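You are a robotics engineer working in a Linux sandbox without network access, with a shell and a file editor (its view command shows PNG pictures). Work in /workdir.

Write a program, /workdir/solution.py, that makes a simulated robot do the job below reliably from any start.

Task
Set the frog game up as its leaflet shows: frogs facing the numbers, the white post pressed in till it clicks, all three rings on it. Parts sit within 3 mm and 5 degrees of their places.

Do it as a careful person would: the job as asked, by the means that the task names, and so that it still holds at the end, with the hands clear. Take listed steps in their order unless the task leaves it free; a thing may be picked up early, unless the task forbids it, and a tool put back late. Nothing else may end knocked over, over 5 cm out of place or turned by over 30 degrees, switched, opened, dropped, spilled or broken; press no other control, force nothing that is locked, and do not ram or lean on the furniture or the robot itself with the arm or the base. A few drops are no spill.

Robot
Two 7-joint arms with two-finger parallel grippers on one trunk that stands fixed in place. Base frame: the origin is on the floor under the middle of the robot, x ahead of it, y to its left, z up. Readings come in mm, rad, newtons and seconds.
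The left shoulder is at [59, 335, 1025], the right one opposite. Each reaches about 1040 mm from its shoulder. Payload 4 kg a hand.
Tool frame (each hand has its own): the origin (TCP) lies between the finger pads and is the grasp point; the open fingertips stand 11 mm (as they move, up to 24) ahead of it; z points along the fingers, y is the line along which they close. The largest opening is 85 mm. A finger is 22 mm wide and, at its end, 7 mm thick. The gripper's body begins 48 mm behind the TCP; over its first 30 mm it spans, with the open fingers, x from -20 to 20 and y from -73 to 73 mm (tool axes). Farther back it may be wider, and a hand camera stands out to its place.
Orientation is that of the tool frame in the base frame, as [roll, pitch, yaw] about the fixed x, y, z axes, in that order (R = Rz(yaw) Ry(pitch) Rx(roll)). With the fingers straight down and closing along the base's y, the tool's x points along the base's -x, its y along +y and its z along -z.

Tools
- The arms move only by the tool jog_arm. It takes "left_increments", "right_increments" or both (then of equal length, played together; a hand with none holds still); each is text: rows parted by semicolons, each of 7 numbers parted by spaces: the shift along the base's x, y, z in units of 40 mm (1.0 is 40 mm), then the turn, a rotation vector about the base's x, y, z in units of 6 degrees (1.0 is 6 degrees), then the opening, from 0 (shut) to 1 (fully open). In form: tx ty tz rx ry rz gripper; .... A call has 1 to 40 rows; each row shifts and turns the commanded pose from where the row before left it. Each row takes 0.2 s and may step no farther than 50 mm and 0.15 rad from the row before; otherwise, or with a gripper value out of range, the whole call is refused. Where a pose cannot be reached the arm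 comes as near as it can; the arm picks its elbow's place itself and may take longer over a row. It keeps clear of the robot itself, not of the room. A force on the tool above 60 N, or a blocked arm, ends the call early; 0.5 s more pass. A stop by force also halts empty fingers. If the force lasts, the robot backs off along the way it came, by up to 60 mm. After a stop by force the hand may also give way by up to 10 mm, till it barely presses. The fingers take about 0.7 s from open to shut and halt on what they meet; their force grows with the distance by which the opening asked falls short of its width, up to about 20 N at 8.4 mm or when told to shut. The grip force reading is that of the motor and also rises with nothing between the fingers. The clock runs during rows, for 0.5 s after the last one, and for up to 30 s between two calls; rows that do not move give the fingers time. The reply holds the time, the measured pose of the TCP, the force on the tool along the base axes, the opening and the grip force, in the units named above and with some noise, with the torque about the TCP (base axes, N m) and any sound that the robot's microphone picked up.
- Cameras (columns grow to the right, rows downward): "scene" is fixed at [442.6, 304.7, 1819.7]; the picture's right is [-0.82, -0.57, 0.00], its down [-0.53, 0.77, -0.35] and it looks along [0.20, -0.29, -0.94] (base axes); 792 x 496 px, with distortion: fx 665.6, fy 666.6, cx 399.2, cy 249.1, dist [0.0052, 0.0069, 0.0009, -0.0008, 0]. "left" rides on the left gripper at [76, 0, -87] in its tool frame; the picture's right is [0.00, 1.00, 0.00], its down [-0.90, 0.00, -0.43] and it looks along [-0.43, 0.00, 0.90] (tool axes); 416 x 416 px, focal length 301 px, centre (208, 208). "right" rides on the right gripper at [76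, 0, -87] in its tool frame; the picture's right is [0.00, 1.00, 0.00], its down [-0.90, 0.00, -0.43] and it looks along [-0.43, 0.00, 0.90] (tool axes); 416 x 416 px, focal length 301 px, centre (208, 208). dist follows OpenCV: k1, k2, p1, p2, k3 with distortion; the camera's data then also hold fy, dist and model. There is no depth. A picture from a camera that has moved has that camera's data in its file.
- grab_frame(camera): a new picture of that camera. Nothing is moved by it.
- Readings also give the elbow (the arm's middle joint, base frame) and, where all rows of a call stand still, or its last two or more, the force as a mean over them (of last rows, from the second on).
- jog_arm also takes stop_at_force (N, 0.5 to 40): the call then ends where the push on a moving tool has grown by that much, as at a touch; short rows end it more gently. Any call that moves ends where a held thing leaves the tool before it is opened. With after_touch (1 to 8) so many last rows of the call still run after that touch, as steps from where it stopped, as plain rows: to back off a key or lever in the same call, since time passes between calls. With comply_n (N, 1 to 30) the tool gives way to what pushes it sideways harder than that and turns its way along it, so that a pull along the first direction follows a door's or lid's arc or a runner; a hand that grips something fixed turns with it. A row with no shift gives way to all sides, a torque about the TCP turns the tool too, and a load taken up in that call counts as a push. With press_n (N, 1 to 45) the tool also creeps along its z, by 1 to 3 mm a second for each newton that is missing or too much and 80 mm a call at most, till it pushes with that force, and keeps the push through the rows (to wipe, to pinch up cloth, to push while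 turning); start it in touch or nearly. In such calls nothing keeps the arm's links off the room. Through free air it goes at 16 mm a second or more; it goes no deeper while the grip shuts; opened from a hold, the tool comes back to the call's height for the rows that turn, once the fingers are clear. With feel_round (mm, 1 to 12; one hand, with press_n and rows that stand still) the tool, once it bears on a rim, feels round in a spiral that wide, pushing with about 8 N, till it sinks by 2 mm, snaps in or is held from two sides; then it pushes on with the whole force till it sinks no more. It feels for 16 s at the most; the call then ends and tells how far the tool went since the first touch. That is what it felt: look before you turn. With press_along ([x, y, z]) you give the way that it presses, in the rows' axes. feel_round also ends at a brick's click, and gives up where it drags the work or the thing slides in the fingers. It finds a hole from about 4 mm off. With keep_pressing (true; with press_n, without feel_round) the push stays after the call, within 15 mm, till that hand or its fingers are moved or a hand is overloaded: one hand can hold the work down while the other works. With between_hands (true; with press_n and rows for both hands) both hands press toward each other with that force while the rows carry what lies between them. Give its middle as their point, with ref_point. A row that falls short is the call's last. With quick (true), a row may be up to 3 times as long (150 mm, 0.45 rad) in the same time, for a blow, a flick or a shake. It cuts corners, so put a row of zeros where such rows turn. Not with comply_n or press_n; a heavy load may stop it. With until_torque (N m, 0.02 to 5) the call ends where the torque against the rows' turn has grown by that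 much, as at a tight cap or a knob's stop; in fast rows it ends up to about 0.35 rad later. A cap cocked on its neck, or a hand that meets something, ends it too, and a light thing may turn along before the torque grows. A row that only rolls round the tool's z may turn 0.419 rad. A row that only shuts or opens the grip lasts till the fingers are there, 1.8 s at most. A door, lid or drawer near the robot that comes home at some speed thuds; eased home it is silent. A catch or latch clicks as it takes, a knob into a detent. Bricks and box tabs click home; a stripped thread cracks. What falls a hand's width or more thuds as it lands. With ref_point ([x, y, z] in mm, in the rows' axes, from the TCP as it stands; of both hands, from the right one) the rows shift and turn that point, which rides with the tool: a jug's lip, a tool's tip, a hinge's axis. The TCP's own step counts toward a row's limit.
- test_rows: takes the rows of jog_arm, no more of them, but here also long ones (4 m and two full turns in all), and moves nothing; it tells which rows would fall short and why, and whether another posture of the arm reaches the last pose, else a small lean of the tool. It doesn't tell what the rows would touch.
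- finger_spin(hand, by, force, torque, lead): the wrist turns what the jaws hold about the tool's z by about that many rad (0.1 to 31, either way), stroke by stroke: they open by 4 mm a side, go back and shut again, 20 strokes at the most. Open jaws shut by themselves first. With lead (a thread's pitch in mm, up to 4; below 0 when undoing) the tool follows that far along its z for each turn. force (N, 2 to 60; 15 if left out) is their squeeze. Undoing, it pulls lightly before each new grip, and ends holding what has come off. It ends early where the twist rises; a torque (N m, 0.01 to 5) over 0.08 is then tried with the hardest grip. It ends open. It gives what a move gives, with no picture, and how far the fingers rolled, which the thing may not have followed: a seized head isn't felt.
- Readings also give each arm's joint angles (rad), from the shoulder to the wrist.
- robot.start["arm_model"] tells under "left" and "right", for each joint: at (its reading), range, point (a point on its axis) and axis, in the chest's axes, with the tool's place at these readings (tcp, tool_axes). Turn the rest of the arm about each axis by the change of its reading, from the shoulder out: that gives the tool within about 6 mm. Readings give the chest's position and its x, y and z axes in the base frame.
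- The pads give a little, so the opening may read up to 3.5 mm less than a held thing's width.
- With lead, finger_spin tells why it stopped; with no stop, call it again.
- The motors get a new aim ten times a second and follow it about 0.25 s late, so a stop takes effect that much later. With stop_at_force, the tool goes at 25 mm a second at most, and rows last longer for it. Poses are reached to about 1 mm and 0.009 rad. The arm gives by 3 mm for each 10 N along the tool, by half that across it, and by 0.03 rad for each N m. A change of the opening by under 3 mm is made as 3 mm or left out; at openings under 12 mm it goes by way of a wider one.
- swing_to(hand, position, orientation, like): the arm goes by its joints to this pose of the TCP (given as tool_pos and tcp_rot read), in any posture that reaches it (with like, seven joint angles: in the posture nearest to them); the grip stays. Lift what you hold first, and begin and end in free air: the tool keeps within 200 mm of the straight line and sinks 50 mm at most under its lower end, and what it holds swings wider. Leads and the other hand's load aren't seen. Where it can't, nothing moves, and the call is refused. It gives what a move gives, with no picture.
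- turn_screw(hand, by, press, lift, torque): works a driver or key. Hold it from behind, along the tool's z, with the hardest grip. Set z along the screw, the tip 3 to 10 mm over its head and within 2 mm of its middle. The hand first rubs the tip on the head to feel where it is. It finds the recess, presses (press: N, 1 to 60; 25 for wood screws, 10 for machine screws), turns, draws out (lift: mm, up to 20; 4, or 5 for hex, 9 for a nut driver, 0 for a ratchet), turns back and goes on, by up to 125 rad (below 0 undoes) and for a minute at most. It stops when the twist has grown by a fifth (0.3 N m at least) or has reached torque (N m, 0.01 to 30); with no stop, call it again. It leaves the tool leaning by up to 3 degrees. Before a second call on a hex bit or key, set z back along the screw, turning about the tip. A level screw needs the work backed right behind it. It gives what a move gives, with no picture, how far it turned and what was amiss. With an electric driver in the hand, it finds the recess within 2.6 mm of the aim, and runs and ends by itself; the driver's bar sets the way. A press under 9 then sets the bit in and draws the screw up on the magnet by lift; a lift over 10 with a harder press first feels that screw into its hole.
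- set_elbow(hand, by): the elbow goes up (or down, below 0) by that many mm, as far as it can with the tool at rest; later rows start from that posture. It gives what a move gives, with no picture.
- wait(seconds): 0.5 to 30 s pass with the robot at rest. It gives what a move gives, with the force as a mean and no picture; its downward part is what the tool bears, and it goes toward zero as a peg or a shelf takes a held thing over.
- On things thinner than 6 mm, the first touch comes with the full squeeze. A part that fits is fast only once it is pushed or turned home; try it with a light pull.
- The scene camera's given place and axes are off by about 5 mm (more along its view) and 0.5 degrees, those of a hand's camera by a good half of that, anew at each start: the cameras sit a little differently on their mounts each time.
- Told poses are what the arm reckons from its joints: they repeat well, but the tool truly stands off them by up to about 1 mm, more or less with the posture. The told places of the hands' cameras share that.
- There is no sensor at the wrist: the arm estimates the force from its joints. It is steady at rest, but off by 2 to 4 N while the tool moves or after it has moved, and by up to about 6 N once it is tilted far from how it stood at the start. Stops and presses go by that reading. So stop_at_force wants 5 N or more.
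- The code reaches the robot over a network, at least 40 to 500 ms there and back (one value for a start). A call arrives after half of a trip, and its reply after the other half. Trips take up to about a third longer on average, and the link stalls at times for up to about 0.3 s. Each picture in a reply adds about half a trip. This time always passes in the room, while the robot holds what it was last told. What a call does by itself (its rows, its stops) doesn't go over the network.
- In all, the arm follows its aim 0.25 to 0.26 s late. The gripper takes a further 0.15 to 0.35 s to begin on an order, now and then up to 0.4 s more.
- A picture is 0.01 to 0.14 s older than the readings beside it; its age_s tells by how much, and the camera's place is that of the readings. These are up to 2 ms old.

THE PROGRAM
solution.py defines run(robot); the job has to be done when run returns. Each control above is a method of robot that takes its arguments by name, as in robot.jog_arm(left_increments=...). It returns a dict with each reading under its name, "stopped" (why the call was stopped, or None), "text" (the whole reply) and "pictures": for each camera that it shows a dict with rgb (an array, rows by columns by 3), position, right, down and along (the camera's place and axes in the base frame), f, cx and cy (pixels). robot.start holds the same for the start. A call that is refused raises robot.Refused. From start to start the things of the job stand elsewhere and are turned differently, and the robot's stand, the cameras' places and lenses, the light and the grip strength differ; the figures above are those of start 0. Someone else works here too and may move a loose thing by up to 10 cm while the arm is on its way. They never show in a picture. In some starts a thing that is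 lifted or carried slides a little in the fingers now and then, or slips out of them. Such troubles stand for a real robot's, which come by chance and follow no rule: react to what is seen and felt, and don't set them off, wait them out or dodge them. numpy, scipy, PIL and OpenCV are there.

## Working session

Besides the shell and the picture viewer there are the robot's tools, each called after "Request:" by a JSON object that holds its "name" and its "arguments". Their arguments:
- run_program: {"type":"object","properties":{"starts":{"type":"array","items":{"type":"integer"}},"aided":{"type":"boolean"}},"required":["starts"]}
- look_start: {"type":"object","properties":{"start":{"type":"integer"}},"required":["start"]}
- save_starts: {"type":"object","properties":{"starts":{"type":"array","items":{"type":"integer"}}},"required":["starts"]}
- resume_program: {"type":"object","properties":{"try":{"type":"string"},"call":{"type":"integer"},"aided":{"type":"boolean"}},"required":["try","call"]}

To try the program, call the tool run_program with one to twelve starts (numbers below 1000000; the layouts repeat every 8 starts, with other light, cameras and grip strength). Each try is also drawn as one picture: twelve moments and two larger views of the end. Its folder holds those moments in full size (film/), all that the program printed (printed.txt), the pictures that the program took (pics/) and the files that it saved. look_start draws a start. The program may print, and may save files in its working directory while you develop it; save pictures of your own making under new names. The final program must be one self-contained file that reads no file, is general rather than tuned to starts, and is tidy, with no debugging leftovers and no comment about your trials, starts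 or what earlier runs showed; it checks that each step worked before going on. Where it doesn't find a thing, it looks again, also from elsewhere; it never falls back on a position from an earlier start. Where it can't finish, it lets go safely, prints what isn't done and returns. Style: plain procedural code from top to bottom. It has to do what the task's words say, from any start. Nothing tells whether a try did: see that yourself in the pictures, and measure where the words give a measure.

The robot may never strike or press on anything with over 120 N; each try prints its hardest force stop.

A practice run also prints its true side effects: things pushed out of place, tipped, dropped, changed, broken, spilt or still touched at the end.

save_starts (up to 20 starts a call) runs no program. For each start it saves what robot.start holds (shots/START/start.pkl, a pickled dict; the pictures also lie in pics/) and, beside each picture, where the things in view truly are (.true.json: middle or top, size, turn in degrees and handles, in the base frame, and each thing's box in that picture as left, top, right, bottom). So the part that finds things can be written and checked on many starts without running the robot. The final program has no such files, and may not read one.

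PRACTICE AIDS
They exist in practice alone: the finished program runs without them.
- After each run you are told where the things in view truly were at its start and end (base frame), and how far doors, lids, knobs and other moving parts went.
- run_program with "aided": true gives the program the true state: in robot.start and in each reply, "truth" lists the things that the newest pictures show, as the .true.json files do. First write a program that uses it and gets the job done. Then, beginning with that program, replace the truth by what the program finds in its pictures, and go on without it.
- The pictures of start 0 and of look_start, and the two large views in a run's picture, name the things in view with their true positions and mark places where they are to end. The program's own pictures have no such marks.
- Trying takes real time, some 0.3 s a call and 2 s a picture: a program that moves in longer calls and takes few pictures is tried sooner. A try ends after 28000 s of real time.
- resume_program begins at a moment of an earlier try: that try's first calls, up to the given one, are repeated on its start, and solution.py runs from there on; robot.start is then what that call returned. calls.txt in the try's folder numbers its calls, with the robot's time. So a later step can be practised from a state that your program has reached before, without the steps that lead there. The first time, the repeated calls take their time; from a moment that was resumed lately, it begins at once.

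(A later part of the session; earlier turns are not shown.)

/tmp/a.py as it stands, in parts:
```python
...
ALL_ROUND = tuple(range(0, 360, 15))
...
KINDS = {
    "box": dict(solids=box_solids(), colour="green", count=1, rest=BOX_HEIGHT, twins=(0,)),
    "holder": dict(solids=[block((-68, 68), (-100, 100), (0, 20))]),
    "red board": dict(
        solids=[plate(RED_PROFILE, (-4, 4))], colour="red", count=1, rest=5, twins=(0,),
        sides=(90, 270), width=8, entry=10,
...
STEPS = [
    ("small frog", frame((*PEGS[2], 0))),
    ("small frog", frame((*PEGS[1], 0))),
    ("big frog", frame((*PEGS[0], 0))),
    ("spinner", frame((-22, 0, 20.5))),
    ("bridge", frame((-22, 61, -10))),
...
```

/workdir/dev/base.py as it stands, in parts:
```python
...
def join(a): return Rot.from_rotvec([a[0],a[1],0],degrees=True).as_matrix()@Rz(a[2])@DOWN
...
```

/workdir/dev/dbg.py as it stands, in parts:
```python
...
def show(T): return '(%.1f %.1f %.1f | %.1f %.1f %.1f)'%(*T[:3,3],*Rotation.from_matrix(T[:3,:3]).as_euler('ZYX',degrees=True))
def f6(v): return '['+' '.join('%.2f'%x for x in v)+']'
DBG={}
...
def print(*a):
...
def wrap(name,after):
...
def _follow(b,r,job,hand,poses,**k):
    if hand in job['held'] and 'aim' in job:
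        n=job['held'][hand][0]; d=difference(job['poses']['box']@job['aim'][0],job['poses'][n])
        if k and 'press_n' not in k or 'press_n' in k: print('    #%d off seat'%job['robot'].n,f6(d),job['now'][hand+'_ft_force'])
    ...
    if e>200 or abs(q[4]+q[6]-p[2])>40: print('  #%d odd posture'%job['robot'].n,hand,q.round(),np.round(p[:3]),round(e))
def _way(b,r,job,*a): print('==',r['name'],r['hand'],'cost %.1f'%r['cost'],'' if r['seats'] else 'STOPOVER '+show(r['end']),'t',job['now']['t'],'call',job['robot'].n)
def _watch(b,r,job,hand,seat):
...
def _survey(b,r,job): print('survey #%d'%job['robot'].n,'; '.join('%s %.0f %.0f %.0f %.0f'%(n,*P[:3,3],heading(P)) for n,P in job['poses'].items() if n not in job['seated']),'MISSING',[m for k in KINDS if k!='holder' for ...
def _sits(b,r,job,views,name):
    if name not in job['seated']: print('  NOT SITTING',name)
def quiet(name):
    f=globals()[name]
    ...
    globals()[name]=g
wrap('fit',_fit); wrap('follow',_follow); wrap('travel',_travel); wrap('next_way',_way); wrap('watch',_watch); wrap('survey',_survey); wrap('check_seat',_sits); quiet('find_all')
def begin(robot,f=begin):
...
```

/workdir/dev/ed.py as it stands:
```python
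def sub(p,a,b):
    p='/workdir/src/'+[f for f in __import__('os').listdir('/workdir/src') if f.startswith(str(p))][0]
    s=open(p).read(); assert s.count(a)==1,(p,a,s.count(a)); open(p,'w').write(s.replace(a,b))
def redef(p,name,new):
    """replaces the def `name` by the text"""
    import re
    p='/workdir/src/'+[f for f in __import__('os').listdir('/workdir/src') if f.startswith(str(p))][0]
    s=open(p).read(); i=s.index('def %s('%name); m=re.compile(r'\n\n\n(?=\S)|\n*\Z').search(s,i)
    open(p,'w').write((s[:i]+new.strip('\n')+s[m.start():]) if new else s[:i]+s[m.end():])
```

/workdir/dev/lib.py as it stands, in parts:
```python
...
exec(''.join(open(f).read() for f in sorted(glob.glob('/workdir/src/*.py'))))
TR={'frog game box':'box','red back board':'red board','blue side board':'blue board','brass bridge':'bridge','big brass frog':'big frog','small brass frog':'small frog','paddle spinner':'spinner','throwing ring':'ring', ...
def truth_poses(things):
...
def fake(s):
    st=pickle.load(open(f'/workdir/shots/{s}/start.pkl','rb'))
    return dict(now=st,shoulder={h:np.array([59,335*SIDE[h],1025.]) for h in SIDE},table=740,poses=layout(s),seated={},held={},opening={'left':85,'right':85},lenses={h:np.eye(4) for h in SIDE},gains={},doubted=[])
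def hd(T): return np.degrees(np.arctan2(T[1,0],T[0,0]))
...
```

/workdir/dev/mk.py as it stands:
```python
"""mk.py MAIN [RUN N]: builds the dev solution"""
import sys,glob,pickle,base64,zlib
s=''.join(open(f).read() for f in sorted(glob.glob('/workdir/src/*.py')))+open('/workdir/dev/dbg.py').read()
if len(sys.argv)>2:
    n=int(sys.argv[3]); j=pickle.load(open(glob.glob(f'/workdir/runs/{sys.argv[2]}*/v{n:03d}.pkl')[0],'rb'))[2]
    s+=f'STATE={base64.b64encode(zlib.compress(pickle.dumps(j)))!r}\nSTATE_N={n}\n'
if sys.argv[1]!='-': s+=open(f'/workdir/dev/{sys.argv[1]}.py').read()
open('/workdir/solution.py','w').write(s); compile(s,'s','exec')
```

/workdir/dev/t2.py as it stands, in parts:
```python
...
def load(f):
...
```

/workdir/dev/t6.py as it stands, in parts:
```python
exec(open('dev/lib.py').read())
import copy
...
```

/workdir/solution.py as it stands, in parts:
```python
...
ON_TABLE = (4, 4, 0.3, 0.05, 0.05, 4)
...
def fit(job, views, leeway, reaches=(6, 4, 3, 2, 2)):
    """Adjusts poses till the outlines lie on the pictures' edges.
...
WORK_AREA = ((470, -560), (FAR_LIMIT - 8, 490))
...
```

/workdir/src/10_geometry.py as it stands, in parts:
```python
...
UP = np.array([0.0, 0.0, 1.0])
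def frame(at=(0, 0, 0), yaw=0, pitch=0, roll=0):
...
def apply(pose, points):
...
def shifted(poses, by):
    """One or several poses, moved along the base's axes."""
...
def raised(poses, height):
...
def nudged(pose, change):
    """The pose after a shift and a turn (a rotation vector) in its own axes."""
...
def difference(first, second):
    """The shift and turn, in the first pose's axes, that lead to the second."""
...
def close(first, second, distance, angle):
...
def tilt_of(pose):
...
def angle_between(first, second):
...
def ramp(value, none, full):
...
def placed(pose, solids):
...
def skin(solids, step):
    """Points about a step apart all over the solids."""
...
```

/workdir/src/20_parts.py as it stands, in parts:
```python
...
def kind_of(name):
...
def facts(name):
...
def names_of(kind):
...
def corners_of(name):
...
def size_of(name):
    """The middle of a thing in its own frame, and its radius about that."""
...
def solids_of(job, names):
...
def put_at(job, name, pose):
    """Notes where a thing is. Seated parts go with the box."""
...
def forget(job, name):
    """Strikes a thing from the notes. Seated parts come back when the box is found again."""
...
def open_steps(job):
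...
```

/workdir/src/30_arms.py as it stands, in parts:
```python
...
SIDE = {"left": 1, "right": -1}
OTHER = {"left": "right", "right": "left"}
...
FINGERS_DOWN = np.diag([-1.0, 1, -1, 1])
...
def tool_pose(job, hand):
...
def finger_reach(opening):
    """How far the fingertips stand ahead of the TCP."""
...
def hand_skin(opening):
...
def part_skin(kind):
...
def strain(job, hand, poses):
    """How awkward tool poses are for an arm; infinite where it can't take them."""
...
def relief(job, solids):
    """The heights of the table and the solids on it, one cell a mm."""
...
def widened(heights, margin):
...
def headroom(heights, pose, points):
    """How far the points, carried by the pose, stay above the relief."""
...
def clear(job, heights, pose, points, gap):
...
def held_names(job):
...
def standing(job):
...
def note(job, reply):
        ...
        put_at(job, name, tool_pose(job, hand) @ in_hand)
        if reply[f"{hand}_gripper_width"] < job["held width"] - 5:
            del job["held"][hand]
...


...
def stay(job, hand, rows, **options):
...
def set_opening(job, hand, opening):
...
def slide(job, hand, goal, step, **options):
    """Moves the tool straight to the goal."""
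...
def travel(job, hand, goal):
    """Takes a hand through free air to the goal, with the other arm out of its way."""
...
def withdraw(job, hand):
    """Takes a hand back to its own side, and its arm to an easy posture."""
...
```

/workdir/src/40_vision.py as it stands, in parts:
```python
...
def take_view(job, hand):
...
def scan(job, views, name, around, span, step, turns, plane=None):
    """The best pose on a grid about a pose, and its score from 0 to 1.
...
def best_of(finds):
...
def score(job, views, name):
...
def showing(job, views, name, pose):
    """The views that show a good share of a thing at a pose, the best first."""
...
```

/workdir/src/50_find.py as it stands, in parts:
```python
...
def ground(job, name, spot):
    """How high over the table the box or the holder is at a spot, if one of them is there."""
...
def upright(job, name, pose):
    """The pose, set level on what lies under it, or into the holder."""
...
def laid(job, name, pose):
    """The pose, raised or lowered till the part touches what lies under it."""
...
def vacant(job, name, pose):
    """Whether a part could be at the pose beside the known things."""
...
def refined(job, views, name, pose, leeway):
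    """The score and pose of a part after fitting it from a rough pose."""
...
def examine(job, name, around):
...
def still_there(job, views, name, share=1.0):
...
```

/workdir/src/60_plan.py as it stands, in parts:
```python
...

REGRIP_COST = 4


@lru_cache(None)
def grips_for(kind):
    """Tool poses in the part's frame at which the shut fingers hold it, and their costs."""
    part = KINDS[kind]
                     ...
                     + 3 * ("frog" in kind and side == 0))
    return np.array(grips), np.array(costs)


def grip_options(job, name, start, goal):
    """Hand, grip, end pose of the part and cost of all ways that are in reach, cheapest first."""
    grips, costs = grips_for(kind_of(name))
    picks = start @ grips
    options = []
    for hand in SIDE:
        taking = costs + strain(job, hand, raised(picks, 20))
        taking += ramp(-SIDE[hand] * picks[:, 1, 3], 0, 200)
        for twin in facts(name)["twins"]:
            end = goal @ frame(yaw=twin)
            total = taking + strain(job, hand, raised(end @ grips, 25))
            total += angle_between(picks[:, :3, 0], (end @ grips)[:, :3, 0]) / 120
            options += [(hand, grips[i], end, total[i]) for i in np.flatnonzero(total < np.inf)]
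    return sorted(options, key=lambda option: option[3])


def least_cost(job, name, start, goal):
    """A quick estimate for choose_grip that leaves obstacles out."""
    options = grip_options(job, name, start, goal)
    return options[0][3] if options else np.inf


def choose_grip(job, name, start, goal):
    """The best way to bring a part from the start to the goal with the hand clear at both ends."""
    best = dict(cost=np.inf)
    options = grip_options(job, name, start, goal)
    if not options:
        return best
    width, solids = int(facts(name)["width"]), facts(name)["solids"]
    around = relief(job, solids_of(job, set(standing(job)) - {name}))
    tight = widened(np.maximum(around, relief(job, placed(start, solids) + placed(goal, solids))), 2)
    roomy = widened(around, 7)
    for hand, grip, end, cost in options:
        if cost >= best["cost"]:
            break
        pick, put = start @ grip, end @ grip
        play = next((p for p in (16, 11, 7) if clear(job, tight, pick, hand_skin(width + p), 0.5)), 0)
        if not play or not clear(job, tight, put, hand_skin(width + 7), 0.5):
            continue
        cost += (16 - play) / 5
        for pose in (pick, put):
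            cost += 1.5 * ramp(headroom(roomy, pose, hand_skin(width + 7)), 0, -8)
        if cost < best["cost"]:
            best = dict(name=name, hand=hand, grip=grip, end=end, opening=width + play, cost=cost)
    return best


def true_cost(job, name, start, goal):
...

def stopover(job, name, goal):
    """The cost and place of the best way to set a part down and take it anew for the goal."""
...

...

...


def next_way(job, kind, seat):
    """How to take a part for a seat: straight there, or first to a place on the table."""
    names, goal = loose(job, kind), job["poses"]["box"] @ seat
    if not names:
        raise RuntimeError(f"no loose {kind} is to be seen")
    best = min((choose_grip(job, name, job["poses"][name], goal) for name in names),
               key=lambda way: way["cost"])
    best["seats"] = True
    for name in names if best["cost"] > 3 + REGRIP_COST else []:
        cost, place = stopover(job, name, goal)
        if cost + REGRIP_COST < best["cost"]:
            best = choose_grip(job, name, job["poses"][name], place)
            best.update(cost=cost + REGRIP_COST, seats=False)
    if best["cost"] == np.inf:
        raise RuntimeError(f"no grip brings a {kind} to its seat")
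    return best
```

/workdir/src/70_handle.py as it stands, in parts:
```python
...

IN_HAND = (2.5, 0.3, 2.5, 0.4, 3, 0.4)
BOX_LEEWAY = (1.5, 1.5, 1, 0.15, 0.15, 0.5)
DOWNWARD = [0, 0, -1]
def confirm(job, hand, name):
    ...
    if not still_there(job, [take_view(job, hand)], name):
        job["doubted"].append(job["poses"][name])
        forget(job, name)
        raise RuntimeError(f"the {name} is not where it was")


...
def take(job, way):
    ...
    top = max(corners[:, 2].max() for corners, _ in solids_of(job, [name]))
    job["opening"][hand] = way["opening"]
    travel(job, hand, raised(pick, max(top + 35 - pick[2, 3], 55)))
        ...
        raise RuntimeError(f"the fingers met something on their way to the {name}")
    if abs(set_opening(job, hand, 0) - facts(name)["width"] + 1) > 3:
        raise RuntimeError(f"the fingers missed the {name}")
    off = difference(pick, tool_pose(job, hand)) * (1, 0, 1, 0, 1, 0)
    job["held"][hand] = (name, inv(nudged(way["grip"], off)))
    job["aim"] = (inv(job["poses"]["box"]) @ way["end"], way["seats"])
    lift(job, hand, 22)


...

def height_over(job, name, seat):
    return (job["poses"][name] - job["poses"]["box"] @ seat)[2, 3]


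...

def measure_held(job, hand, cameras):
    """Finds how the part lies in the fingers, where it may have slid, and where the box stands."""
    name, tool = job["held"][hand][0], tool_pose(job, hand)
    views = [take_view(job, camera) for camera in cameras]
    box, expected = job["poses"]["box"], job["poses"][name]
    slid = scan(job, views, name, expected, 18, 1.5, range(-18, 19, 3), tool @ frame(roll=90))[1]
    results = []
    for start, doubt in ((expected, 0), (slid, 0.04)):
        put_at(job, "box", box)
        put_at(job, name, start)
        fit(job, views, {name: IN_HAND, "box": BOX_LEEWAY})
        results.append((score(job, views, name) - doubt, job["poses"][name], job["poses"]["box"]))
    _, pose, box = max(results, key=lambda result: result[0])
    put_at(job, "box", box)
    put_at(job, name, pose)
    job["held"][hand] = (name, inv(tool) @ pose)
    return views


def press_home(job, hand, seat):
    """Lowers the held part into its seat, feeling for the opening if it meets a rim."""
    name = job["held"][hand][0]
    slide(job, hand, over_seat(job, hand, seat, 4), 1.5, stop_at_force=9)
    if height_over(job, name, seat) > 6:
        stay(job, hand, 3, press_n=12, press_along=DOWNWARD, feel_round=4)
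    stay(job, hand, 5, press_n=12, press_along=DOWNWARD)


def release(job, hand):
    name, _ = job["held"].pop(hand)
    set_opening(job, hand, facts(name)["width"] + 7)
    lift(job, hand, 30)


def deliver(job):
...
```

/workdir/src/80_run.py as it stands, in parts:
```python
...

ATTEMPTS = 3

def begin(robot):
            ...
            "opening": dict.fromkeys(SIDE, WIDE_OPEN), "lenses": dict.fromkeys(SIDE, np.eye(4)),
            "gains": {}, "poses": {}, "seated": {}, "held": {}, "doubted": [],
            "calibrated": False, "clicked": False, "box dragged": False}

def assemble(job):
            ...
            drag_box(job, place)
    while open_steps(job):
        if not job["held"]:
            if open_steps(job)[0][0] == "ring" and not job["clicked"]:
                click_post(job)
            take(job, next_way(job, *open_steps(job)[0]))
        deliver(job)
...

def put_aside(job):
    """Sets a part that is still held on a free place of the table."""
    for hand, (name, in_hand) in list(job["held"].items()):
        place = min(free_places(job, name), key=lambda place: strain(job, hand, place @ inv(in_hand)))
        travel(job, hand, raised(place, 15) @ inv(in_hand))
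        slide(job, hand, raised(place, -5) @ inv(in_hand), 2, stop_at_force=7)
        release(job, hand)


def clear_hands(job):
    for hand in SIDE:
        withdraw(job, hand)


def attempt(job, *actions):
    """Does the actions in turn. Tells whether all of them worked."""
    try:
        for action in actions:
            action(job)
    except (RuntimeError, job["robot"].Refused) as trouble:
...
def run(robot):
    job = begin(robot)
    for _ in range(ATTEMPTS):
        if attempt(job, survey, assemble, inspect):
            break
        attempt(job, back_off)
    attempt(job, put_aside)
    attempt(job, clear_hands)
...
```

```bash
cd /workdir && cat > /tmp/e.py <<'E'
exec(open('/workdir/dev/ed.py').read())
sub(60,'REGRIP_COST = 4\n','REGRIP_COST = 4\nLYING = [frame(pitch=90), frame(pitch=-90), frame(roll=90), frame(roll=-90)]\n')
sub(60,'''"""Tool poses in the part's frame at which the shut fingers hold it, and their costs."""''','''"""Tool poses in a standing part's frame at which the fingers hold it; costs; widths."""''')
sub(60,'''    return np.array(grips), np.array(costs)
''','''    return np.array(grips), np.array(costs), np.full(len(costs), part["width"])


@lru_cache(None)
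def grips_all_round(kind):
    """The like for a part that may lie any way: a group of tool poses for each direction."""
    part, points, (middle, radius) = KINDS[kind], skin(KINDS[kind]["solids"], 2), size_of(kind)
    tips = radius * np.array(list(product(np.linspace(-1, 1, 17), [0], np.linspace(-1, 1, 33))))
    pinches = {(part["sides"][0], part["width"]), part.get("across")} - {None}
    groups = []
    for (side, width), flip, lean in product(pinches, (0, 180), range(0, 360, 5)):
        tool = frame(middle * UP, side + flip, lean) @ FINGERS_DOWN
        local = apply(inv(tool), points)
        outer = local[abs(local[:, 1]) > width / 2 - 0.8]
        outer = outer[::len(outer) // 500 + 1]
        aside, behind = abs(outer[:, 0] - tips[:, :1]), tips[:, 2:] - outer[:, 2]
        in_the_way = (abs(outer[:, 1]) > width / 2 + 0.8) & (behind > -1) | (behind > 50)
        gripped = (aside < 9.5) & (behind > 1.5) & (behind < 36)
        area = gripped.sum(1) * ~np.any(in_the_way & (aside < 12), axis=1)
        lever = norm((gripped @ outer)[:, ::2], axis=1) / np.maximum(area, 1)
        share = area / max(gripped.sum(1).max(), 1)
        grips = shifted([tool] * len(tips), (tips - finger_reach(width) * UP) @ tool[:3, :3].T)
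        groups.append((grips, np.where(share > 0.15, 2 * (1 - share) + lever / 20, np.inf), width))
    return groups


@lru_cache(None)
def grips_between(kind, *levels):
    """The best grip from each direction that keeps the hand over some level planes."""
    found = []
    for grips, costs, width in grips_all_round(kind):
        for level in np.array(levels):
            rises = level @ grips
            lowest = rises[:, 3] + (hand_skin(int(width)) @ rises[0, :3]).min()
            costs = np.where(lowest > 1.5, costs + 3 * (1 + rises[0, 2]) ** 1.5, np.inf)
        found.append((grips[costs.argmin()], costs.min(), width))
    grips, costs, widths = map(np.array, zip(*found))
    return grips[costs < np.inf], costs[costs < np.inf], widths[costs < np.inf]


def ground_plane(job, name, pose):
    """The plane that a part at a pose rests on or sticks in, in the part's own frame."""
    lowest = apply(pose, corners_of(name))[:, 2].min()
    height = max(lowest, job["table"] + ground(job, name, pose[:3, 3]))
    return tuple(np.round(pose[2] - (0, 0, 0, height), 3))


def stands(pose):
    return tilt_of(pose) < 8
''')
redef(60,'grip_options','''
def grip_options(job, name, start, goal):
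    """Cost, hand, grip, width and end pose of all ways that are in reach, the cheapest first."""
    if stands(start) and stands(goal):
        grips, costs, widths = grips_for(kind_of(name))
    else:
        grips, costs, widths = grips_between(
            kind_of(name), ground_plane(job, name, start), ground_plane(job, name, goal))
    picks = start @ grips
    options = []
    for hand in SIDE:
        taking = costs + strain(job, hand, raised(picks, 20))
        taking += ramp(-SIDE[hand] * picks[:, 1, 3], 0, 200)
        if np.all(taking == np.inf):
            continue
        for twin in facts(name)["twins"] if stands(goal) else [0]:
            end = goal @ frame(yaw=twin)
            total = taking + strain(job, hand, raised(end @ grips, 25))
            total += angle_between(picks[:, :3, 0], (end @ grips)[:, :3, 0]) / 120
            options += [(total[i], hand, grips[i], int(widths[i]), end)
                        for i in np.flatnonzero(total < np.inf)]
    return sorted(options, key=lambda option: option[0])
''')
sub(60,'options[0][3] if','options[0][0] if')
redef(60,'choose_grip','''
def choose_grip(job, name, start, goal):
    """The best way to bring a part from the start to the goal with the hand clear at both ends."""
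    best = dict(cost=np.inf)
    options = grip_options(job, name, start, goal)
    if not options:
        return best
    around = relief(job, solids_of(job, set(standing(job)) - {name}))
    before, after = (widened(np.maximum(around, relief(job, placed(pose, facts(name)["solids"]))), 2)
                     for pose in (start, goal))
    roomy = widened(around, 7)
    for cost, hand, grip, width, end in options:
        if cost >= best["cost"]:
            break
        pick, put = start @ grip, end @ grip
        play = next((p for p in (16, 11, 7) if clear(job, before, pick, hand_skin(width + p), 0.5)), 0)
        if not play or not clear(job, after, put, hand_skin(width + 7), 0.5):
            continue
        cost += (16 - play) / 5
        for pose in (pick, put):
            cost += 1.5 * ramp(headroom(roomy, pose, hand_skin(width + 7)), 0, -8)
        if cost < best["cost"]:
            best = dict(name=name, hand=hand, grip=grip, width=width, play=play, end=end, cost=cost)
    return best
''')
redef(60,'free_places','''
def free_places(job, name, rest):
    """Poses on the table at which a part, tilted like the pose `rest`, has room around it."""
    heights = widened(relief(job, solids_of(job, set(job["poses"]) - {name})), 20)
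    points, twins = part_skin(kind_of(name)), facts(name)["twins"] if stands(rest) else [0]
    rest = shifted(rest, -apply(rest, size_of(name)[0]))
    height = job["table"] - apply(rest, corners_of(name))[:, 2].min()
    grid = product(range(530, 800, 40), range(-360, 361, 45), range(0, 360 // len(twins), 30))
    places = [frame((x, y, height), yaw) @ rest for x, y, yaw in grid]
    return [place for place in places if clear(job, heights, place, points, -1)
            and apply(place, points)[:, 0].min() > WORK_AREA[0][0] + 30]
''')
redef(60,'stopover','''
def stopover(job, name, rests, goal=None):
    """The best way to set a part down for a new grip: for the goal, or else to stand it up."""
    start = job["poses"][name]

    def total(place, cost_of):
        cost = cost_of(job, name, start, place)
        if cost == np.inf:
            return cost
        goals = [goal] if goal is not None else [
            upright(job, name, frame(place[:3, 3], yaw)) for yaw in range(0, 360, 90)]
        return cost + REGRIP_COST + min(cost_of(job, name, place, goal) for goal in goals)

    places = [place for rest in rests for place in free_places(job, name, rest)]
    places.sort(key=lambda place: total(place, least_cost))
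    ways = [dict(choose_grip(job, name, start, place), cost=total(place, true_cost), seats=False)
            for place in places[:25]]
    return cheapest(ways)


def cheapest(ways):
    return min(ways, key=lambda way: way["cost"], default=dict(cost=np.inf))
''')
redef(60,'next_way','''
def next_way(job, kind, seat):
    """How to take a part for a seat: straight there, or first to a place on the table."""
    poses, goal = {name: job["poses"][name] for name in loose(job, kind)}, job["poses"]["box"] @ seat
    if not poses:
        raise RuntimeError(f"no loose {kind} is to be seen")
    best = cheapest(dict(choose_grip(job, name, pose, goal), seats=True)
                    for name, pose in poses.items())
    if best["cost"] > 3 + REGRIP_COST:
        best = cheapest([best] + [stopover(job, name, [np.eye(4)], goal) for name in poses])
    if best["cost"] == np.inf:
        best = cheapest(stopover(job, name, [pose, *LYING])
                        for name, pose in poses.items() if not stands(pose))
    if best["cost"] == np.inf:
        raise RuntimeError(f"no grip brings a {kind} to its seat")
    return best
''')
sub(70,'IN_HAND = (2.5, 0.3, 2.5, 0.4, 3, 0.4)\n','')
sub(70,'''        job["doubted"].append(job["poses"][name])\n''','')
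sub(70,'way["opening"]','way["width"] + way["play"]')
sub(70,'''    if abs(set_opening(job, hand, 0) - facts(name)["width"] + 1) > 3:
''','''    job["held width"] = set_opening(job, hand, 0)
    if abs(job["held width"] - way["width"] + 0.5) > 3:
''')
redef(70,'measure_held','''
def measure_held(job, hand, cameras):
    """Finds where the box stands, and how the part lies in the fingers, where it may have slid."""
    name, tool = job["held"][hand][0], tool_pose(job, hand)
    views = [take_view(job, camera) for camera in cameras]
    seen = showing(job, views, "box", job["poses"]["box"])
    if seen and not still_there(job, seen, "box"):
        raise RuntimeError("the box is not where it was")
    expected, pivot = job["poses"][name], facts(name)["pivot"]
    leeway, turns = (2.5, 0.3, 2.5, 0.4, pivot, 0.4), np.unique(np.round(pivot * np.arange(-6, 7)))
    _, slid = scan(job, views, name, expected, 18, 1.5, turns, tool @ frame(roll=90))
    value, pose = refined(job, views, name, expected, leeway)
    value, pose = best_of([(value + 0.04, pose), refined(job, views, name, slid, leeway)])
    if value < 0.85 * facts(name)["match"]:
        raise RuntimeError(f"the {name} does not lie in the fingers as it should")
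    put_at(job, name, pose)
    fit(job, views, {name: leeway, "box": BOX_LEEWAY}, (3, 2, 2))
    job["held"][hand] = (name, inv(tool) @ job["poses"][name])
''')
redef(70,'press_home','''
def press_home(job, hand, seat):
    """Lowers the held part into its seat, feeling for the opening if it meets a rim."""
    name = job["held"][hand][0]
    slide(job, hand, over_seat(job, hand, seat, 4), 1.5, stop_at_force=9)
    for push in (dict(press_n=7), dict(press_n=12, feel_round=4)):
        if (job["poses"][name] - job["poses"]["box"] @ seat)[2, 3] > 6:
            stay(job, hand, 3, press_along=DOWNWARD, **push)
    stay(job, hand, 5, press_n=12, press_along=DOWNWARD)
''')
redef(70,'height_over','')
redef(70,'release','''
def release(job, hand):
    del job["held"][hand]
    set_opening(job, hand, job["held width"] + 7.5)
    lift(job, hand, 30)
''')
redef(70,'deliver','''
def bring_over(job, hand, seat, height):
    """Brings the held part to just over a height above its seat. Returns the hands that see it."""
    put_at(job, "box", upright(job, "box", job["poses"]["box"]))
    travel(job, hand, over_seat(job, hand, seat, height + 25))
    cameras = watch(job, hand, seat)
    for gaps in ((14, 6), (3.5, 1.5)):
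        measure_held(job, hand, cameras)
        for gap in gaps:
            goal = over_seat(job, hand, seat, height + gap)
            if slide(job, hand, goal, 2) or not close(goal, tool_pose(job, hand), 3, 3):
                raise RuntimeError(f"the {hand} hand did not come over the place")
    return cameras


def seat_part(job, hand, seat):
    name = job["held"][hand][0]
    cameras = bring_over(job, hand, seat, facts(name)["entry"])
    press_home(job, hand, seat)
    if facts(name)["twins"] != ALL_ROUND:  # the fingers hide most of a ring or the post by now
        measure_held(job, hand, cameras)
    if not close(job["poses"]["box"] @ seat, job["poses"][name], 3.8, 360):
        raise RuntimeError(f"the {name} did not go into its seat")
    release(job, hand)
    job["seated"][name] = seat
    put_at(job, name, job["poses"]["box"] @ seat)
    if not sits(job, [take_view(job, camera) for camera in cameras], name, 0.8 * facts(name)["match"]):
        forget(job, name)
        raise RuntimeError(f"the {name} has left its seat")


def set_down(job, hand, place):
    name = job["held"][hand][0]
    bring_over(job, hand, place, 0)
    stay(job, hand, 5, press_n=7, press_along=DOWNWARD)
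    release(job, hand)
    if stands(job["poses"][name]):
        put_at(job, name, upright(job, name, job["poses"][name]))
    else:
        forget(job, name)
        examine(job, name, job["last seen"][name])


def deliver(job):
    """Brings the held part to its seat, or to its place on the table, and lets go of it there."""
    hand, = job["held"]
    place, seats = job["aim"]
    if seats:
        seat_part(job, hand, place)
    else:
        set_down(job, hand, place)
    withdraw(job, OTHER[hand])
''')
sub(80,'"doubted": []','"last seen": {}')
sub(80,'''    while open_steps(job):
        if not job["held"]:
''','''    for _ in range(3 * len(STEPS)):
        if not open_steps(job):
            return
        if not job["held"]:
''')
redef(80,'put_aside','''
def put_aside(job):
    """Sets a part that is still held on a free place of the table, upright if that can be."""
    for hand, (name, in_hand) in list(job["held"].items()):
        places = np.array([place @ frame(yaw=twin) for twin in facts(name)["twins"]
                           for place in free_places(job, name, np.eye(4))]
                          + free_places(job, name, job["poses"][name]))
        tools = places @ inv(in_hand)
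        costs = strain(job, hand, raised(tools, 20)) + angle_between(places[:, :3, 2], UP)
        heights = widened(relief(job, solids_of(job, standing(job))), 10)
        points = hand_skin(int(job["held width"]) + 8)
        tool = next((tools[i] for i in np.argsort(costs) if clear(job, heights, tools[i], points, -3)),
                    tools[costs.argmin()])
        travel(job, hand, raised(tool, 25))
        slide(job, hand, raised(tool, -15), 2, stop_at_force=8)
        stay(job, hand, 3, press_n=7, press_along=DOWNWARD)
        release(job, hand)
        forget(job, name)
''')
sub(80,'''    for _ in range(ATTEMPTS):
        if attempt(job, survey, assemble, inspect):
            break
        attempt(job, back_off)
''','''    for count in range(ATTEMPTS):
        if attempt(job, survey, assemble, inspect):
            break
        attempt(job, back_off)
        if count % 2:
            attempt(job, put_aside)
''')
sub(80,'ATTEMPTS = 3','ATTEMPTS = 8')
E
python /tmp/e.py && sed -i "s/doubted=\[\])/calibrated=True,**{'last seen':{}})/" dev/lib.py && cat > /tmp/d.py <<'E'
exec(open('dev/lib.py').read())
job=fake(2); put_at(job,'box',pickle.load(open('v/box2.pkl','rb')))
for kind,rests in [('small frog',[(-110,0),(90,0),(0,95),(160,0)]),('big frog',[(-110,0),(0,95)]),('bridge',[(90,0),(0,90),(0,180)]),('post',[(90,0)]),('ring',[(90,0)]),('spinner',[(0,38)])]:
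    t=time.time(); G=grips_all_round(kind); print(kind,'%.1fs'%(time.time()-t))
    seat=[s for k,s in STEPS if k==kind][0]
    for p,r in rests:
      for yaw in (0,180):
        j=dict(job,poses=dict(job['poses'])); n=names_of(kind)[0]; at=job['poses'][n][:3,3] if kind!='post' else (560,-280,740)
        for o in names_of(kind)[1:]: del j['poses'][o]
        j['poses'][n]=laid(j,n,frame(at,yaw,p,r)@frame(-size_of(n)[0])); out=[]; t=time.time()
        for step in range(4):
            try: w=next_way(j,kind,seat)
            except RuntimeError as e: out.append(str(e)); break
            out.append('%s w%d c%.1f lean %.0f>%.0f tilt %.0f'%(w['hand'][0],w['width'],w['cost'],180-tilt_of(j['poses'][n]@w['grip']),180-tilt_of(w['end']@w['grip']),tilt_of(w['end'])))
            if w['seats']: break
            j['poses'][n]=w['end']
        print('  ',p,r,yaw,'%.0fs'%(time.time()-t),' | '.join(out)); sys.stdout.flush()
E
timeout 560 python /tmp/d.py
```

```text
small frog 0.7s
   -110 0 0 3s l w30 c13.9 lean 75>35 tilt 0 | l w30 c0.7 lean 20>20 tilt 0
   -110 0 180 11s l w30 c9.7 lean 10>30 tilt 90 | r w30 c9.5 lean 30>60 tilt 0 | r w30 c0.5 lean 25>25 tilt 0
   90 0 0 9s l w30 c9.5 lean 5>5 tilt 90 | l w30 c5.1 lean 35>55 tilt 0
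   90 0 180 5s l w30 c13.3 lean 40>50 tilt 0 | l w30 c1.0 lean 25>25 tilt 0
   0 95 0 11s no grip brings a small frog to its seat
   0 95 180 11s no grip brings a small frog to its seat
   160 0 0 10s no grip brings a small frog to its seat
   160 0 180 9s l w30 c10.7 lean 20>50 tilt 90 | l w30 c5.0 lean 40>50 tilt 0
big frog 0.6s
   -110 0 0 4s l w46 c12.0 lean 75>35 tilt 0 | l w46 c0.7 lean 20>20 tilt 0
   -110 0 180 15s l w46 c10.3 lean 5>25 tilt 90 | r w46 c9.9 lean 30>60 tilt 0 | r w46 c1.1 lean 25>25 tilt 0
   0 95 0 14s no grip brings a big frog to its seat
   0 95 180 15s no grip brings a big frog to its seat
bridge 0.6s
   90 0 0 23s r w53 c9.0 lean 0>0 tilt 90 | r w53 c8.0 lean 30>60 tilt 0 | r w16 c0.4 lean 20>20 tilt 0
   90 0 180 6s l w53 c9.8 lean 40>50 tilt 0 | r w16 c1.4 lean 35>35 tilt 0
   0 90 0 0s r w16 c4.5 lean 50>40 tilt 0
   0 90 180 5s r w16 c8.3 lean 15>75 tilt 0 | r w16 c0.3 lean 25>25 tilt 0
   0 180 0 17s r w16 c11.4 lean 35>55 tilt 90 | r w16 c4.2 lean 50>40 tilt 0
   0 180 180 21s r w16 c11.4 lean 35>55 tilt 90 | r w16 c4.2 lean 50>40 tilt 0
post 0.2s
   90 0 0 0s r w10 c5.2 lean 15>75 tilt 0
   90 0 180 0s l w10 c6.4 lean 40>50 tilt 0
ring 0.1s
   90 0 0 0s l w28 c3.6 lean 25>65 tilt 0
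   90 0 180 0s r w28 c5.4 lean 60>30 tilt 0
spinner 0.2s
   0 38 0 0s l w29 c2.2 lean 8>30 tilt 0
   0 38 180 0s l w29 c3.4 lean 48>10 tilt 0<string>:1336: RuntimeWarning: invalid value encountered in scalar power
```

```bash
cd /workdir && python - <<'E'
exec(open('/workdir/dev/ed.py').read())
sub(60,'3 * (1 + rises[0, 2]) ** 1.5','3 * abs(1 + rises[0, 2]) ** 1.5')
E
cat > /tmp/d.py <<'E'
exec(open('dev/lib.py').read())
job=fake(2); put_at(job,'box',pickle.load(open('v/box2.pkl','rb')))
for kind,p,r,yaw,g in [('small frog',0,95,0,0),('small frog',0,95,90,0),('big frog',0,95,90,0),('small frog',160,0,0,90),('small frog',160,0,0,-90)]:
    j=dict(job,poses=dict(job['poses'])); n=names_of(kind)[0]
    S=laid(j,n,frame((700,330,740),yaw,p,r)@frame(-size_of(n)[0])); j['poses'][n]=S; G=laid(j,n,frame((600,-20,740),0,g)); G=shifted(G,(-50,150,0)); G=laid(j,n,G)
    grips,costs,w=grips_between(kind,ground_plane(j,n,S),ground_plane(j,n,G)); print(kind,p,r,yaw,len(grips))
    for gr,c,ww in zip(grips,costs,w):
        bf=widened(relief(j,placed(S,facts(n)['solids'])),2); af=widened(relief(j,placed(G,facts(n)['solids'])),2)
        print('   w%d c%.1f lean %.0f>%.0f'%(ww,c,180-tilt_of(S@gr),180-tilt_of(G@gr)),'strain %.1f'%strain(j,'left',S@gr),'room %.1f %.1f'%(headroom(bf,S@gr,hand_skin(int(ww)+11)),headroom(af,G@gr,hand_skin(int(ww)+7))))
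E
python /tmp/d.py | head -70
```

```text
small frog 0 95 0 2
   w34 c3.8 lean 35>60 strain 0.5 room 14.8 -15.9
   w34 c4.0 lean 30>65 strain 0.5 room 16.4 -15.5
small frog 0 95 90 2
   w34 c3.8 lean 35>60 strain inf room 14.8 -15.9
   w34 c4.0 lean 30>65 strain inf room 16.4 -15.5
big frog 0 95 90 15
   w52 c4.3 lean 60>35 strain inf room 6.3 -21.1
   w52 c3.9 lean 55>40 strain inf room 8.9 -27.2
   w52 c3.9 lean 50>45 strain inf room 9.7 -25.6
   w52 c3.7 lean 45>50 strain inf room 10.4 -28.5
   w52 c3.9 lean 40>55 strain inf room 12.7 -26.9
   w52 c3.9 lean 35>60 strain inf room 14.5 -31.7
   w52 c4.0 lean 30>65 strain inf room 16.3 -33.4
   w52 c3.7 lean 45>50 strain inf room 9.6 -29.0
   w52 c3.9 lean 50>45 strain inf room 8.0 -25.1
   w52 c3.9 lean 55>40 strain inf room 7.4 -26.8
   w52 c4.1 lean 60>35 strain inf room 6.6 -24.3
   w52 c4.6 lean 65>30 strain inf room 13.0 -19.7
   w52 c4.7 lean 70>25 strain inf room 12.5 -21.7
   w52 c4.9 lean 75>20 strain inf room 11.5 -23.3
   w52 c5.1 lean 80>15 strain inf room 3.6 -25.1
small frog 160 0 0 30
   w30 c4.1 lean 65>5 strain inf room 2.0 10.5
   w30 c2.5 lean 60>10 strain inf room 2.6 2.5
   w30 c1.9 lean 55>15 strain inf room 7.8 4.1
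   w30 c1.7 lean 50>20 strain inf room 15.8 2.3
   w30 c1.7 lean 45>25 strain inf room 16.7 2.6
   w30 c1.7 lean 40>30 strain inf room 17.9 2.7
   w30 c1.7 lean 35>35 strain inf room 15.3 3.5
   w30 c1.6 lean 30>40 strain inf room 15.4 2.4
   w30 c1.7 lean 25>45 strain inf room 11.9 2.8
   w30 c1.7 lean 20>50 strain inf room 12.3 2.3
   w30 c1.7 lean 15>55 strain 2.6 room 14.7 3.0
   w30 c1.9 lean 10>60 strain 0.3 room 15.3 2.5
   w30 c2.1 lean 5>65 strain 0.0 room 15.8 2.2
   w30 c3.0 lean 0>70 strain 0.0 room 26.6 2.1
   w30 c4.1 lean 5>75 strain 0.0 room 30.8 3.9
   w30 c3.5 lean 10>60 strain inf room 31.2 2.2
   w30 c2.5 lean 15>55 strain inf room 26.5 1.8
   w30 c1.7 lean 20>50 strain inf room 12.3 2.3
   w30 c1.7 lean 25>45 strain inf room 11.9 2.8
   w30 c1.6 lean 30>40 strain inf room 15.4 2.4
   w30 c1.7 lean 35>35 strain inf room 15.3 3.5
   w30 c1.7 lean 40>30 strain inf room 17.9 2.7
   w30 c1.7 lean 45>25 strain inf room 16.7 2.6
   w30 c1.7 lean 50>20 strain inf room 15.8 2.3
   w30 c1.9 lean 55>15 strain inf room 16.3 4.1
   w30 c2.1 lean 60>10 strain inf room 15.9 3.9
   w30 c2.3 lean 65>5 strain inf room 15.8 3.8
   w30 c2.5 lean 70>0 strain inf room 8.6 3.7
   w30 c3.1 lean 75>5 strain inf room 3.0 2.2
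   w30 c4.2 lean 80>10 strain inf room 2.0 2.2
small frog 160 0 0 14
   w30 c3.7 lean 50>60 strain 4.9 room 3.6 1.6
   w30 c2.6 lean 55>55 strain 5.2 room 12.2 3.6
   w30 c2.5 lean 60>50 strain 3.5 room 14.9 9.4
   w30 c2.6 lean 65>45 strain 3.4 room 15.5 3.3
   w30 c2.7 lean 70>40 strain 3.5 room 8.3 4.3
   w30 c3.2 lean 75>35 strain 3.4 room 2.2 3.1
   w30 c4.6 lean 80>30 strain 3.6 room 1.5 5.9
   w30 c3.1 lean 60>50 strain inf room 1.7 3.2
   w30 c2.5 lean 55>55 strain inf room 7.0 8.4
   w30 c2.5 lean 50>60 strain inf room 13.0 11.1
   w30 c2.6 lean 45>65 strain inf room 13.8 10.4
   w30 c2.7 lean 40>70 strain inf room 14.7 2.6
   w30 c3.6 lean 35>75 strain inf room 8.6 3.7
   w30 c5.1 lean 30>80 strain inf room 15.2 3.2
```

```bash
cd /workdir && cat > /tmp/e.py <<'E'
exec(open('/workdir/dev/ed.py').read())
sub(60,'''        play = next((p for p in (16, 11, 7) if clear(job, before, pick, hand_skin(width + p), 0.5)), 0)
        if not play or not clear(job, after, put, hand_skin(width + 7), 0.5):
            continue
        cost += (16 - play) / 5
''','''        openings = [width + play for play in (7, 11, 16)]
        to_take = [gap for gap in openings if clear(job, before, pick, hand_skin(gap), 0.5)]
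        to_leave = [gap for gap in openings if clear(job, after, put, hand_skin(gap), 0.5)]
        if not to_take or not to_leave:
            continue
        cost += (openings[-1] - to_take[-1]) / 5
''')
sub(60,'''best = dict(name=name, hand=hand, grip=grip, width=width, play=play, end=end, cost=cost)''','''best = dict(name=name, hand=hand, grip=grip, end=end, cost=cost,
                        width=width, to_take=to_take[-1], to_leave=to_leave[0])''')
sub(60,'''        goals = [goal] if goal is not None else [
            upright(job, name, frame(place[:3, 3], yaw)) for yaw in range(0, 360, 90)]
        return cost + REGRIP_COST + min(cost_of(job, name, place, goal) for goal in goals)
''','''        if goal is not None:
            return cost + REGRIP_COST + cost_of(job, name, place, goal)
        goals = [upright(job, name, frame(place[:3, 3], yaw)) for yaw in range(0, 360, 90)]
        return cost + min(10 + tilt_of(place) / 10, *(cost_of(job, name, place, up) for up in goals))
''')
sub(60,'share > 0.15','share > 0.12')
sub(70,'way["width"] + way["play"]','way["to_take"]')
sub(70,'''job["aim"] = (inv(job["poses"]["box"]) @ way["end"], way["seats"])''','''job["way"] = dict(way, end=inv(job["poses"]["box"]) @ way["end"])''')
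sub(70,'job["held width"] + 7.5)','job["way"]["to_leave"])')
sub(70,'''    place, seats = job["aim"]
    if seats:
        seat_part(job, hand, place)
    else:
        set_down(job, hand, place)
''','''    if job["way"]["seats"]:
        seat_part(job, hand, job["way"]["end"])
    else:
        set_down(job, hand, job["way"]["end"])
''')
sub(70,'''    job["held width"] = set_opening(job, hand, 0)
    if abs(job["held width"] - way["width"] + 0.5) > 3:
''','''    if abs(set_opening(job, hand, 0) - way["width"] + 0.5) > 3:
''')
sub(30,'job["held width"] - 5','job["way"]["width"] - 5')
sub(80,'hand_skin(int(job["held width"]) + 8)','hand_skin(job["way"]["to_leave"])')
p='/workdir/dev/dbg.py'; s=open(p).read()
s=s.replace("'aim' in job","'way' in job").replace("job['aim'][0]","job['way']['end']")
s=s.replace("wrap('check_seat',_sits); quiet('find_all')","quiet('find_standing'); quiet('seek'); quiet('review'); quiet('refined'); wrap('identify',_ident); wrap('forget',_forget); wrap('sits',_sits); wrap('refined',_ref)")
s=s.replace("""def _sits(b,r,job,views,name):
    if name not in job['seated']: print('  NOT SITTING',name)
""","""def _sits(b,r,job,views,name,least):
    if not r: print('  NOT SITTING',name,'%.2f'%score(job,views,name),'#%d'%job['robot'].n)
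def _ident(b,r,job,views,name,spot): print('  #%d identify'%job['robot'].n,name,spot.round(),'->',*((show(job['poses'][name]),'tilt %.0f score %.2f'%(tilt_of(job['poses'][name]),score(job,views,name)),'SEATED'*(name in job['seated'])) if name in job['poses'] else ('no %.2f'%DBG.get('best',0),))); DBG['best']=0
def _forget(b,r,job,name): print('  #%d forget'%job['robot'].n,name,show(job['last seen'][name]))
def _ref(b,r,job,views,name,pose,leeway):
    DBG['best']=max(DBG.get('best',0),r[0]) if leeway in (FALLEN,ON_TABLE) else 0
    if name in held_names(job): print('  #%d held'%job['robot'].n,name,'%.2f'%r[0],f6(difference(job['poses'][name],r[1])))
""")
s=s.replace("'cost %.1f'%r['cost'],","'cost %.1f w%d lean %.0f>%.0f'%(r['cost'],r['width'],180-tilt_of(job['poses'][r['name']]@r['grip']),180-tilt_of(r['end']@r['grip'])),")
open(p,'w').write(s)
E
python /tmp/e.py && cat > dev/p4.py <<'E'
exec(open('dev/lib.py').read())
job=fake(2); put_at(job,'box',pickle.load(open('v/box2.pkl','rb')))
for kind,rests in [('small frog',[(0,95),(160,0)]),('big frog',[(0,95)])]:
    seat=[s for k,s in STEPS if k==kind][0]
    for p,r in rests:
      for yaw in (0,90,180):
        j=dict(job,poses=dict(job['poses'])); n=names_of(kind)[0]; at=job['poses'][n][:3,3] if kind!='post' else (560,-280,740)
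        for o in names_of(kind)[1:]: del j['poses'][o]
        j['poses'][n]=laid(j,n,frame(at,yaw,p,r)@frame(-size_of(n)[0])); out=[]; t=time.time()
        for step in range(5):
            try: w=next_way(j,kind,seat)
            except RuntimeError as e: out.append(str(e)); break
            out.append('%s w%d c%.1f lean %.0f>%.0f tilt %.0f'%(w['hand'][0],w['width'],w['cost'],180-tilt_of(j['poses'][n]@w['grip']),180-tilt_of(w['end']@w['grip']),tilt_of(w['end'])))
            if w['seats']: break
            j['poses'][n]=w['end']
        print(kind,p,r,yaw,'%.0fs'%(time.time()-t),' | '.join(out)); sys.stdout.flush()
E
cat > dev/mess.py <<'E'
def mess(job,name,turn,height=12,lean=None):
    """dev only: tips a part over by `turn` (rotation vector in the part's frame) and lets it fall"""
    P=job['poses'][name]; G=laid(job,name,nudged(P,np.r_[0,0,0,turn])); best=None
    for at in [P[:3,3]]+[p[:3,3] for p in free_places(job,name,np.eye(4))[::17]]:
      for yaw in range(0,360,45):
        g=laid(job,name,frame(at,yaw)@shifted(G,-apply(G,size_of(name)[0]))); g=raised(g,height)
        if not vacant(job,name,g) or ground(job,name,g[:3,3]): continue
        c=least_cost(job,name,P,g)+norm(at-P[:3,3])/60+RNG.random()*3
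        best=(best or [])+[(c,g)]
    w=cheapest(choose_grip(job,name,P,g) for c,g in sorted(best,key=lambda b:b[0])[:3])
    print('MESS',name,turn,w['cost'],show(w['end']) if 'end' in w else '')
    if 'end' not in w: return
    take(job,dict(w,seats=False)); h=w['hand']; travel(job,h,w['end']@inv(job['held'][h][1])); del job['held'][h]; set_opening(job,h,w['width']+16); lift(job,h,60)
    job['poses'][name]=laid(job,name,job['poses'][name]); DBG['mess']=DBG.get('mess',[])+[name]
RNG=np.random.default_rng(1)
def run(robot,f=run,begin0=begin):
    job=begin0(robot); survey(job)
    key=int(abs(robot.start['left_tool_pos'][0])*10)%3
    plans=[[('small frog 1',(0,-100,0)),('small frog 2',(80,0,0)),('big frog',(0,90,0)),('bridge 1',(0,80,0)),('post',(0,70,0))],
           [('small frog 1',(0,90,0)),('big frog',(-80,0,0)),('bridge 2',(110,0,0)),('spinner',(45,0,0)),('ring 1',(0,90,0))],
           [('big frog',(0,-110,0)),('small frog 2',(0,125,0)),('bridge 1',(0,-70,0)),('bridge 2',(85,0,0)),('post',(0,-70,0))]]
    for n,t in plans[PLAN(job)]: attempt(job,lambda job:mess(job,n,t))
    globals()['begin']=lambda robot:job
    for n in DBG['mess']:
        if n in job['poses']: forget(job,n)
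    f(robot)
PLAN=lambda job:{739:0,719:1,768:2}[min((739,719,768),key=lambda x:abs(x-job['poses']['box'][0,3]))]
E
python dev/mk.py mess; timeout 560 python dev/p4.py
```

```text
small frog 0 95 0 22s l w34 c8.2 lean 5>0 tilt 90 | l w34 c9.3 lean 65>25 tilt 0 | l w30 c0.4 lean 20>20 tilt 0
small frog 0 95 90 16s l w34 c6.4 lean 20>25 tilt 90 | r w34 c9.5 lean 30>60 tilt 0 | l w30 c0.5 lean 25>25 tilt 0
small frog 0 95 180 4s l w34 c12.6 lean 30>65 tilt 0 | l w30 c0.4 lean 25>25 tilt 0
small frog 160 0 0 16s l w34 c10.4 lean 62>30 tilt 90 | l w34 c9.4 lean 30>60 tilt 0 | l w30 c0.4 lean 25>25 tilt 0
small frog 160 0 90 15s l w30 c8.5 lean 15>55 tilt 90 | l w30 c4.7 lean 50>40 tilt 0
small frog 160 0 180 9s l w30 c6.7 lean 20>50 tilt 90 | l w30 c5.0 lean 40>50 tilt 0
big frog 0 95 0 4s l w52 c11.7 lean 30>65 tilt 0 | l w46 c0.5 lean 20>20 tilt 0
big frog 0 95 90 14s l w52 c6.7 lean 15>20 tilt 90 | r w52 c9.9 lean 30>60 tilt 0 | l w46 c1.3 lean 25>25 tilt 0
big frog 0 95 180 5s l w52 c10.2 lean 55>40 tilt 0 | l w46 c0.4 lean 20>20 tilt 0
```

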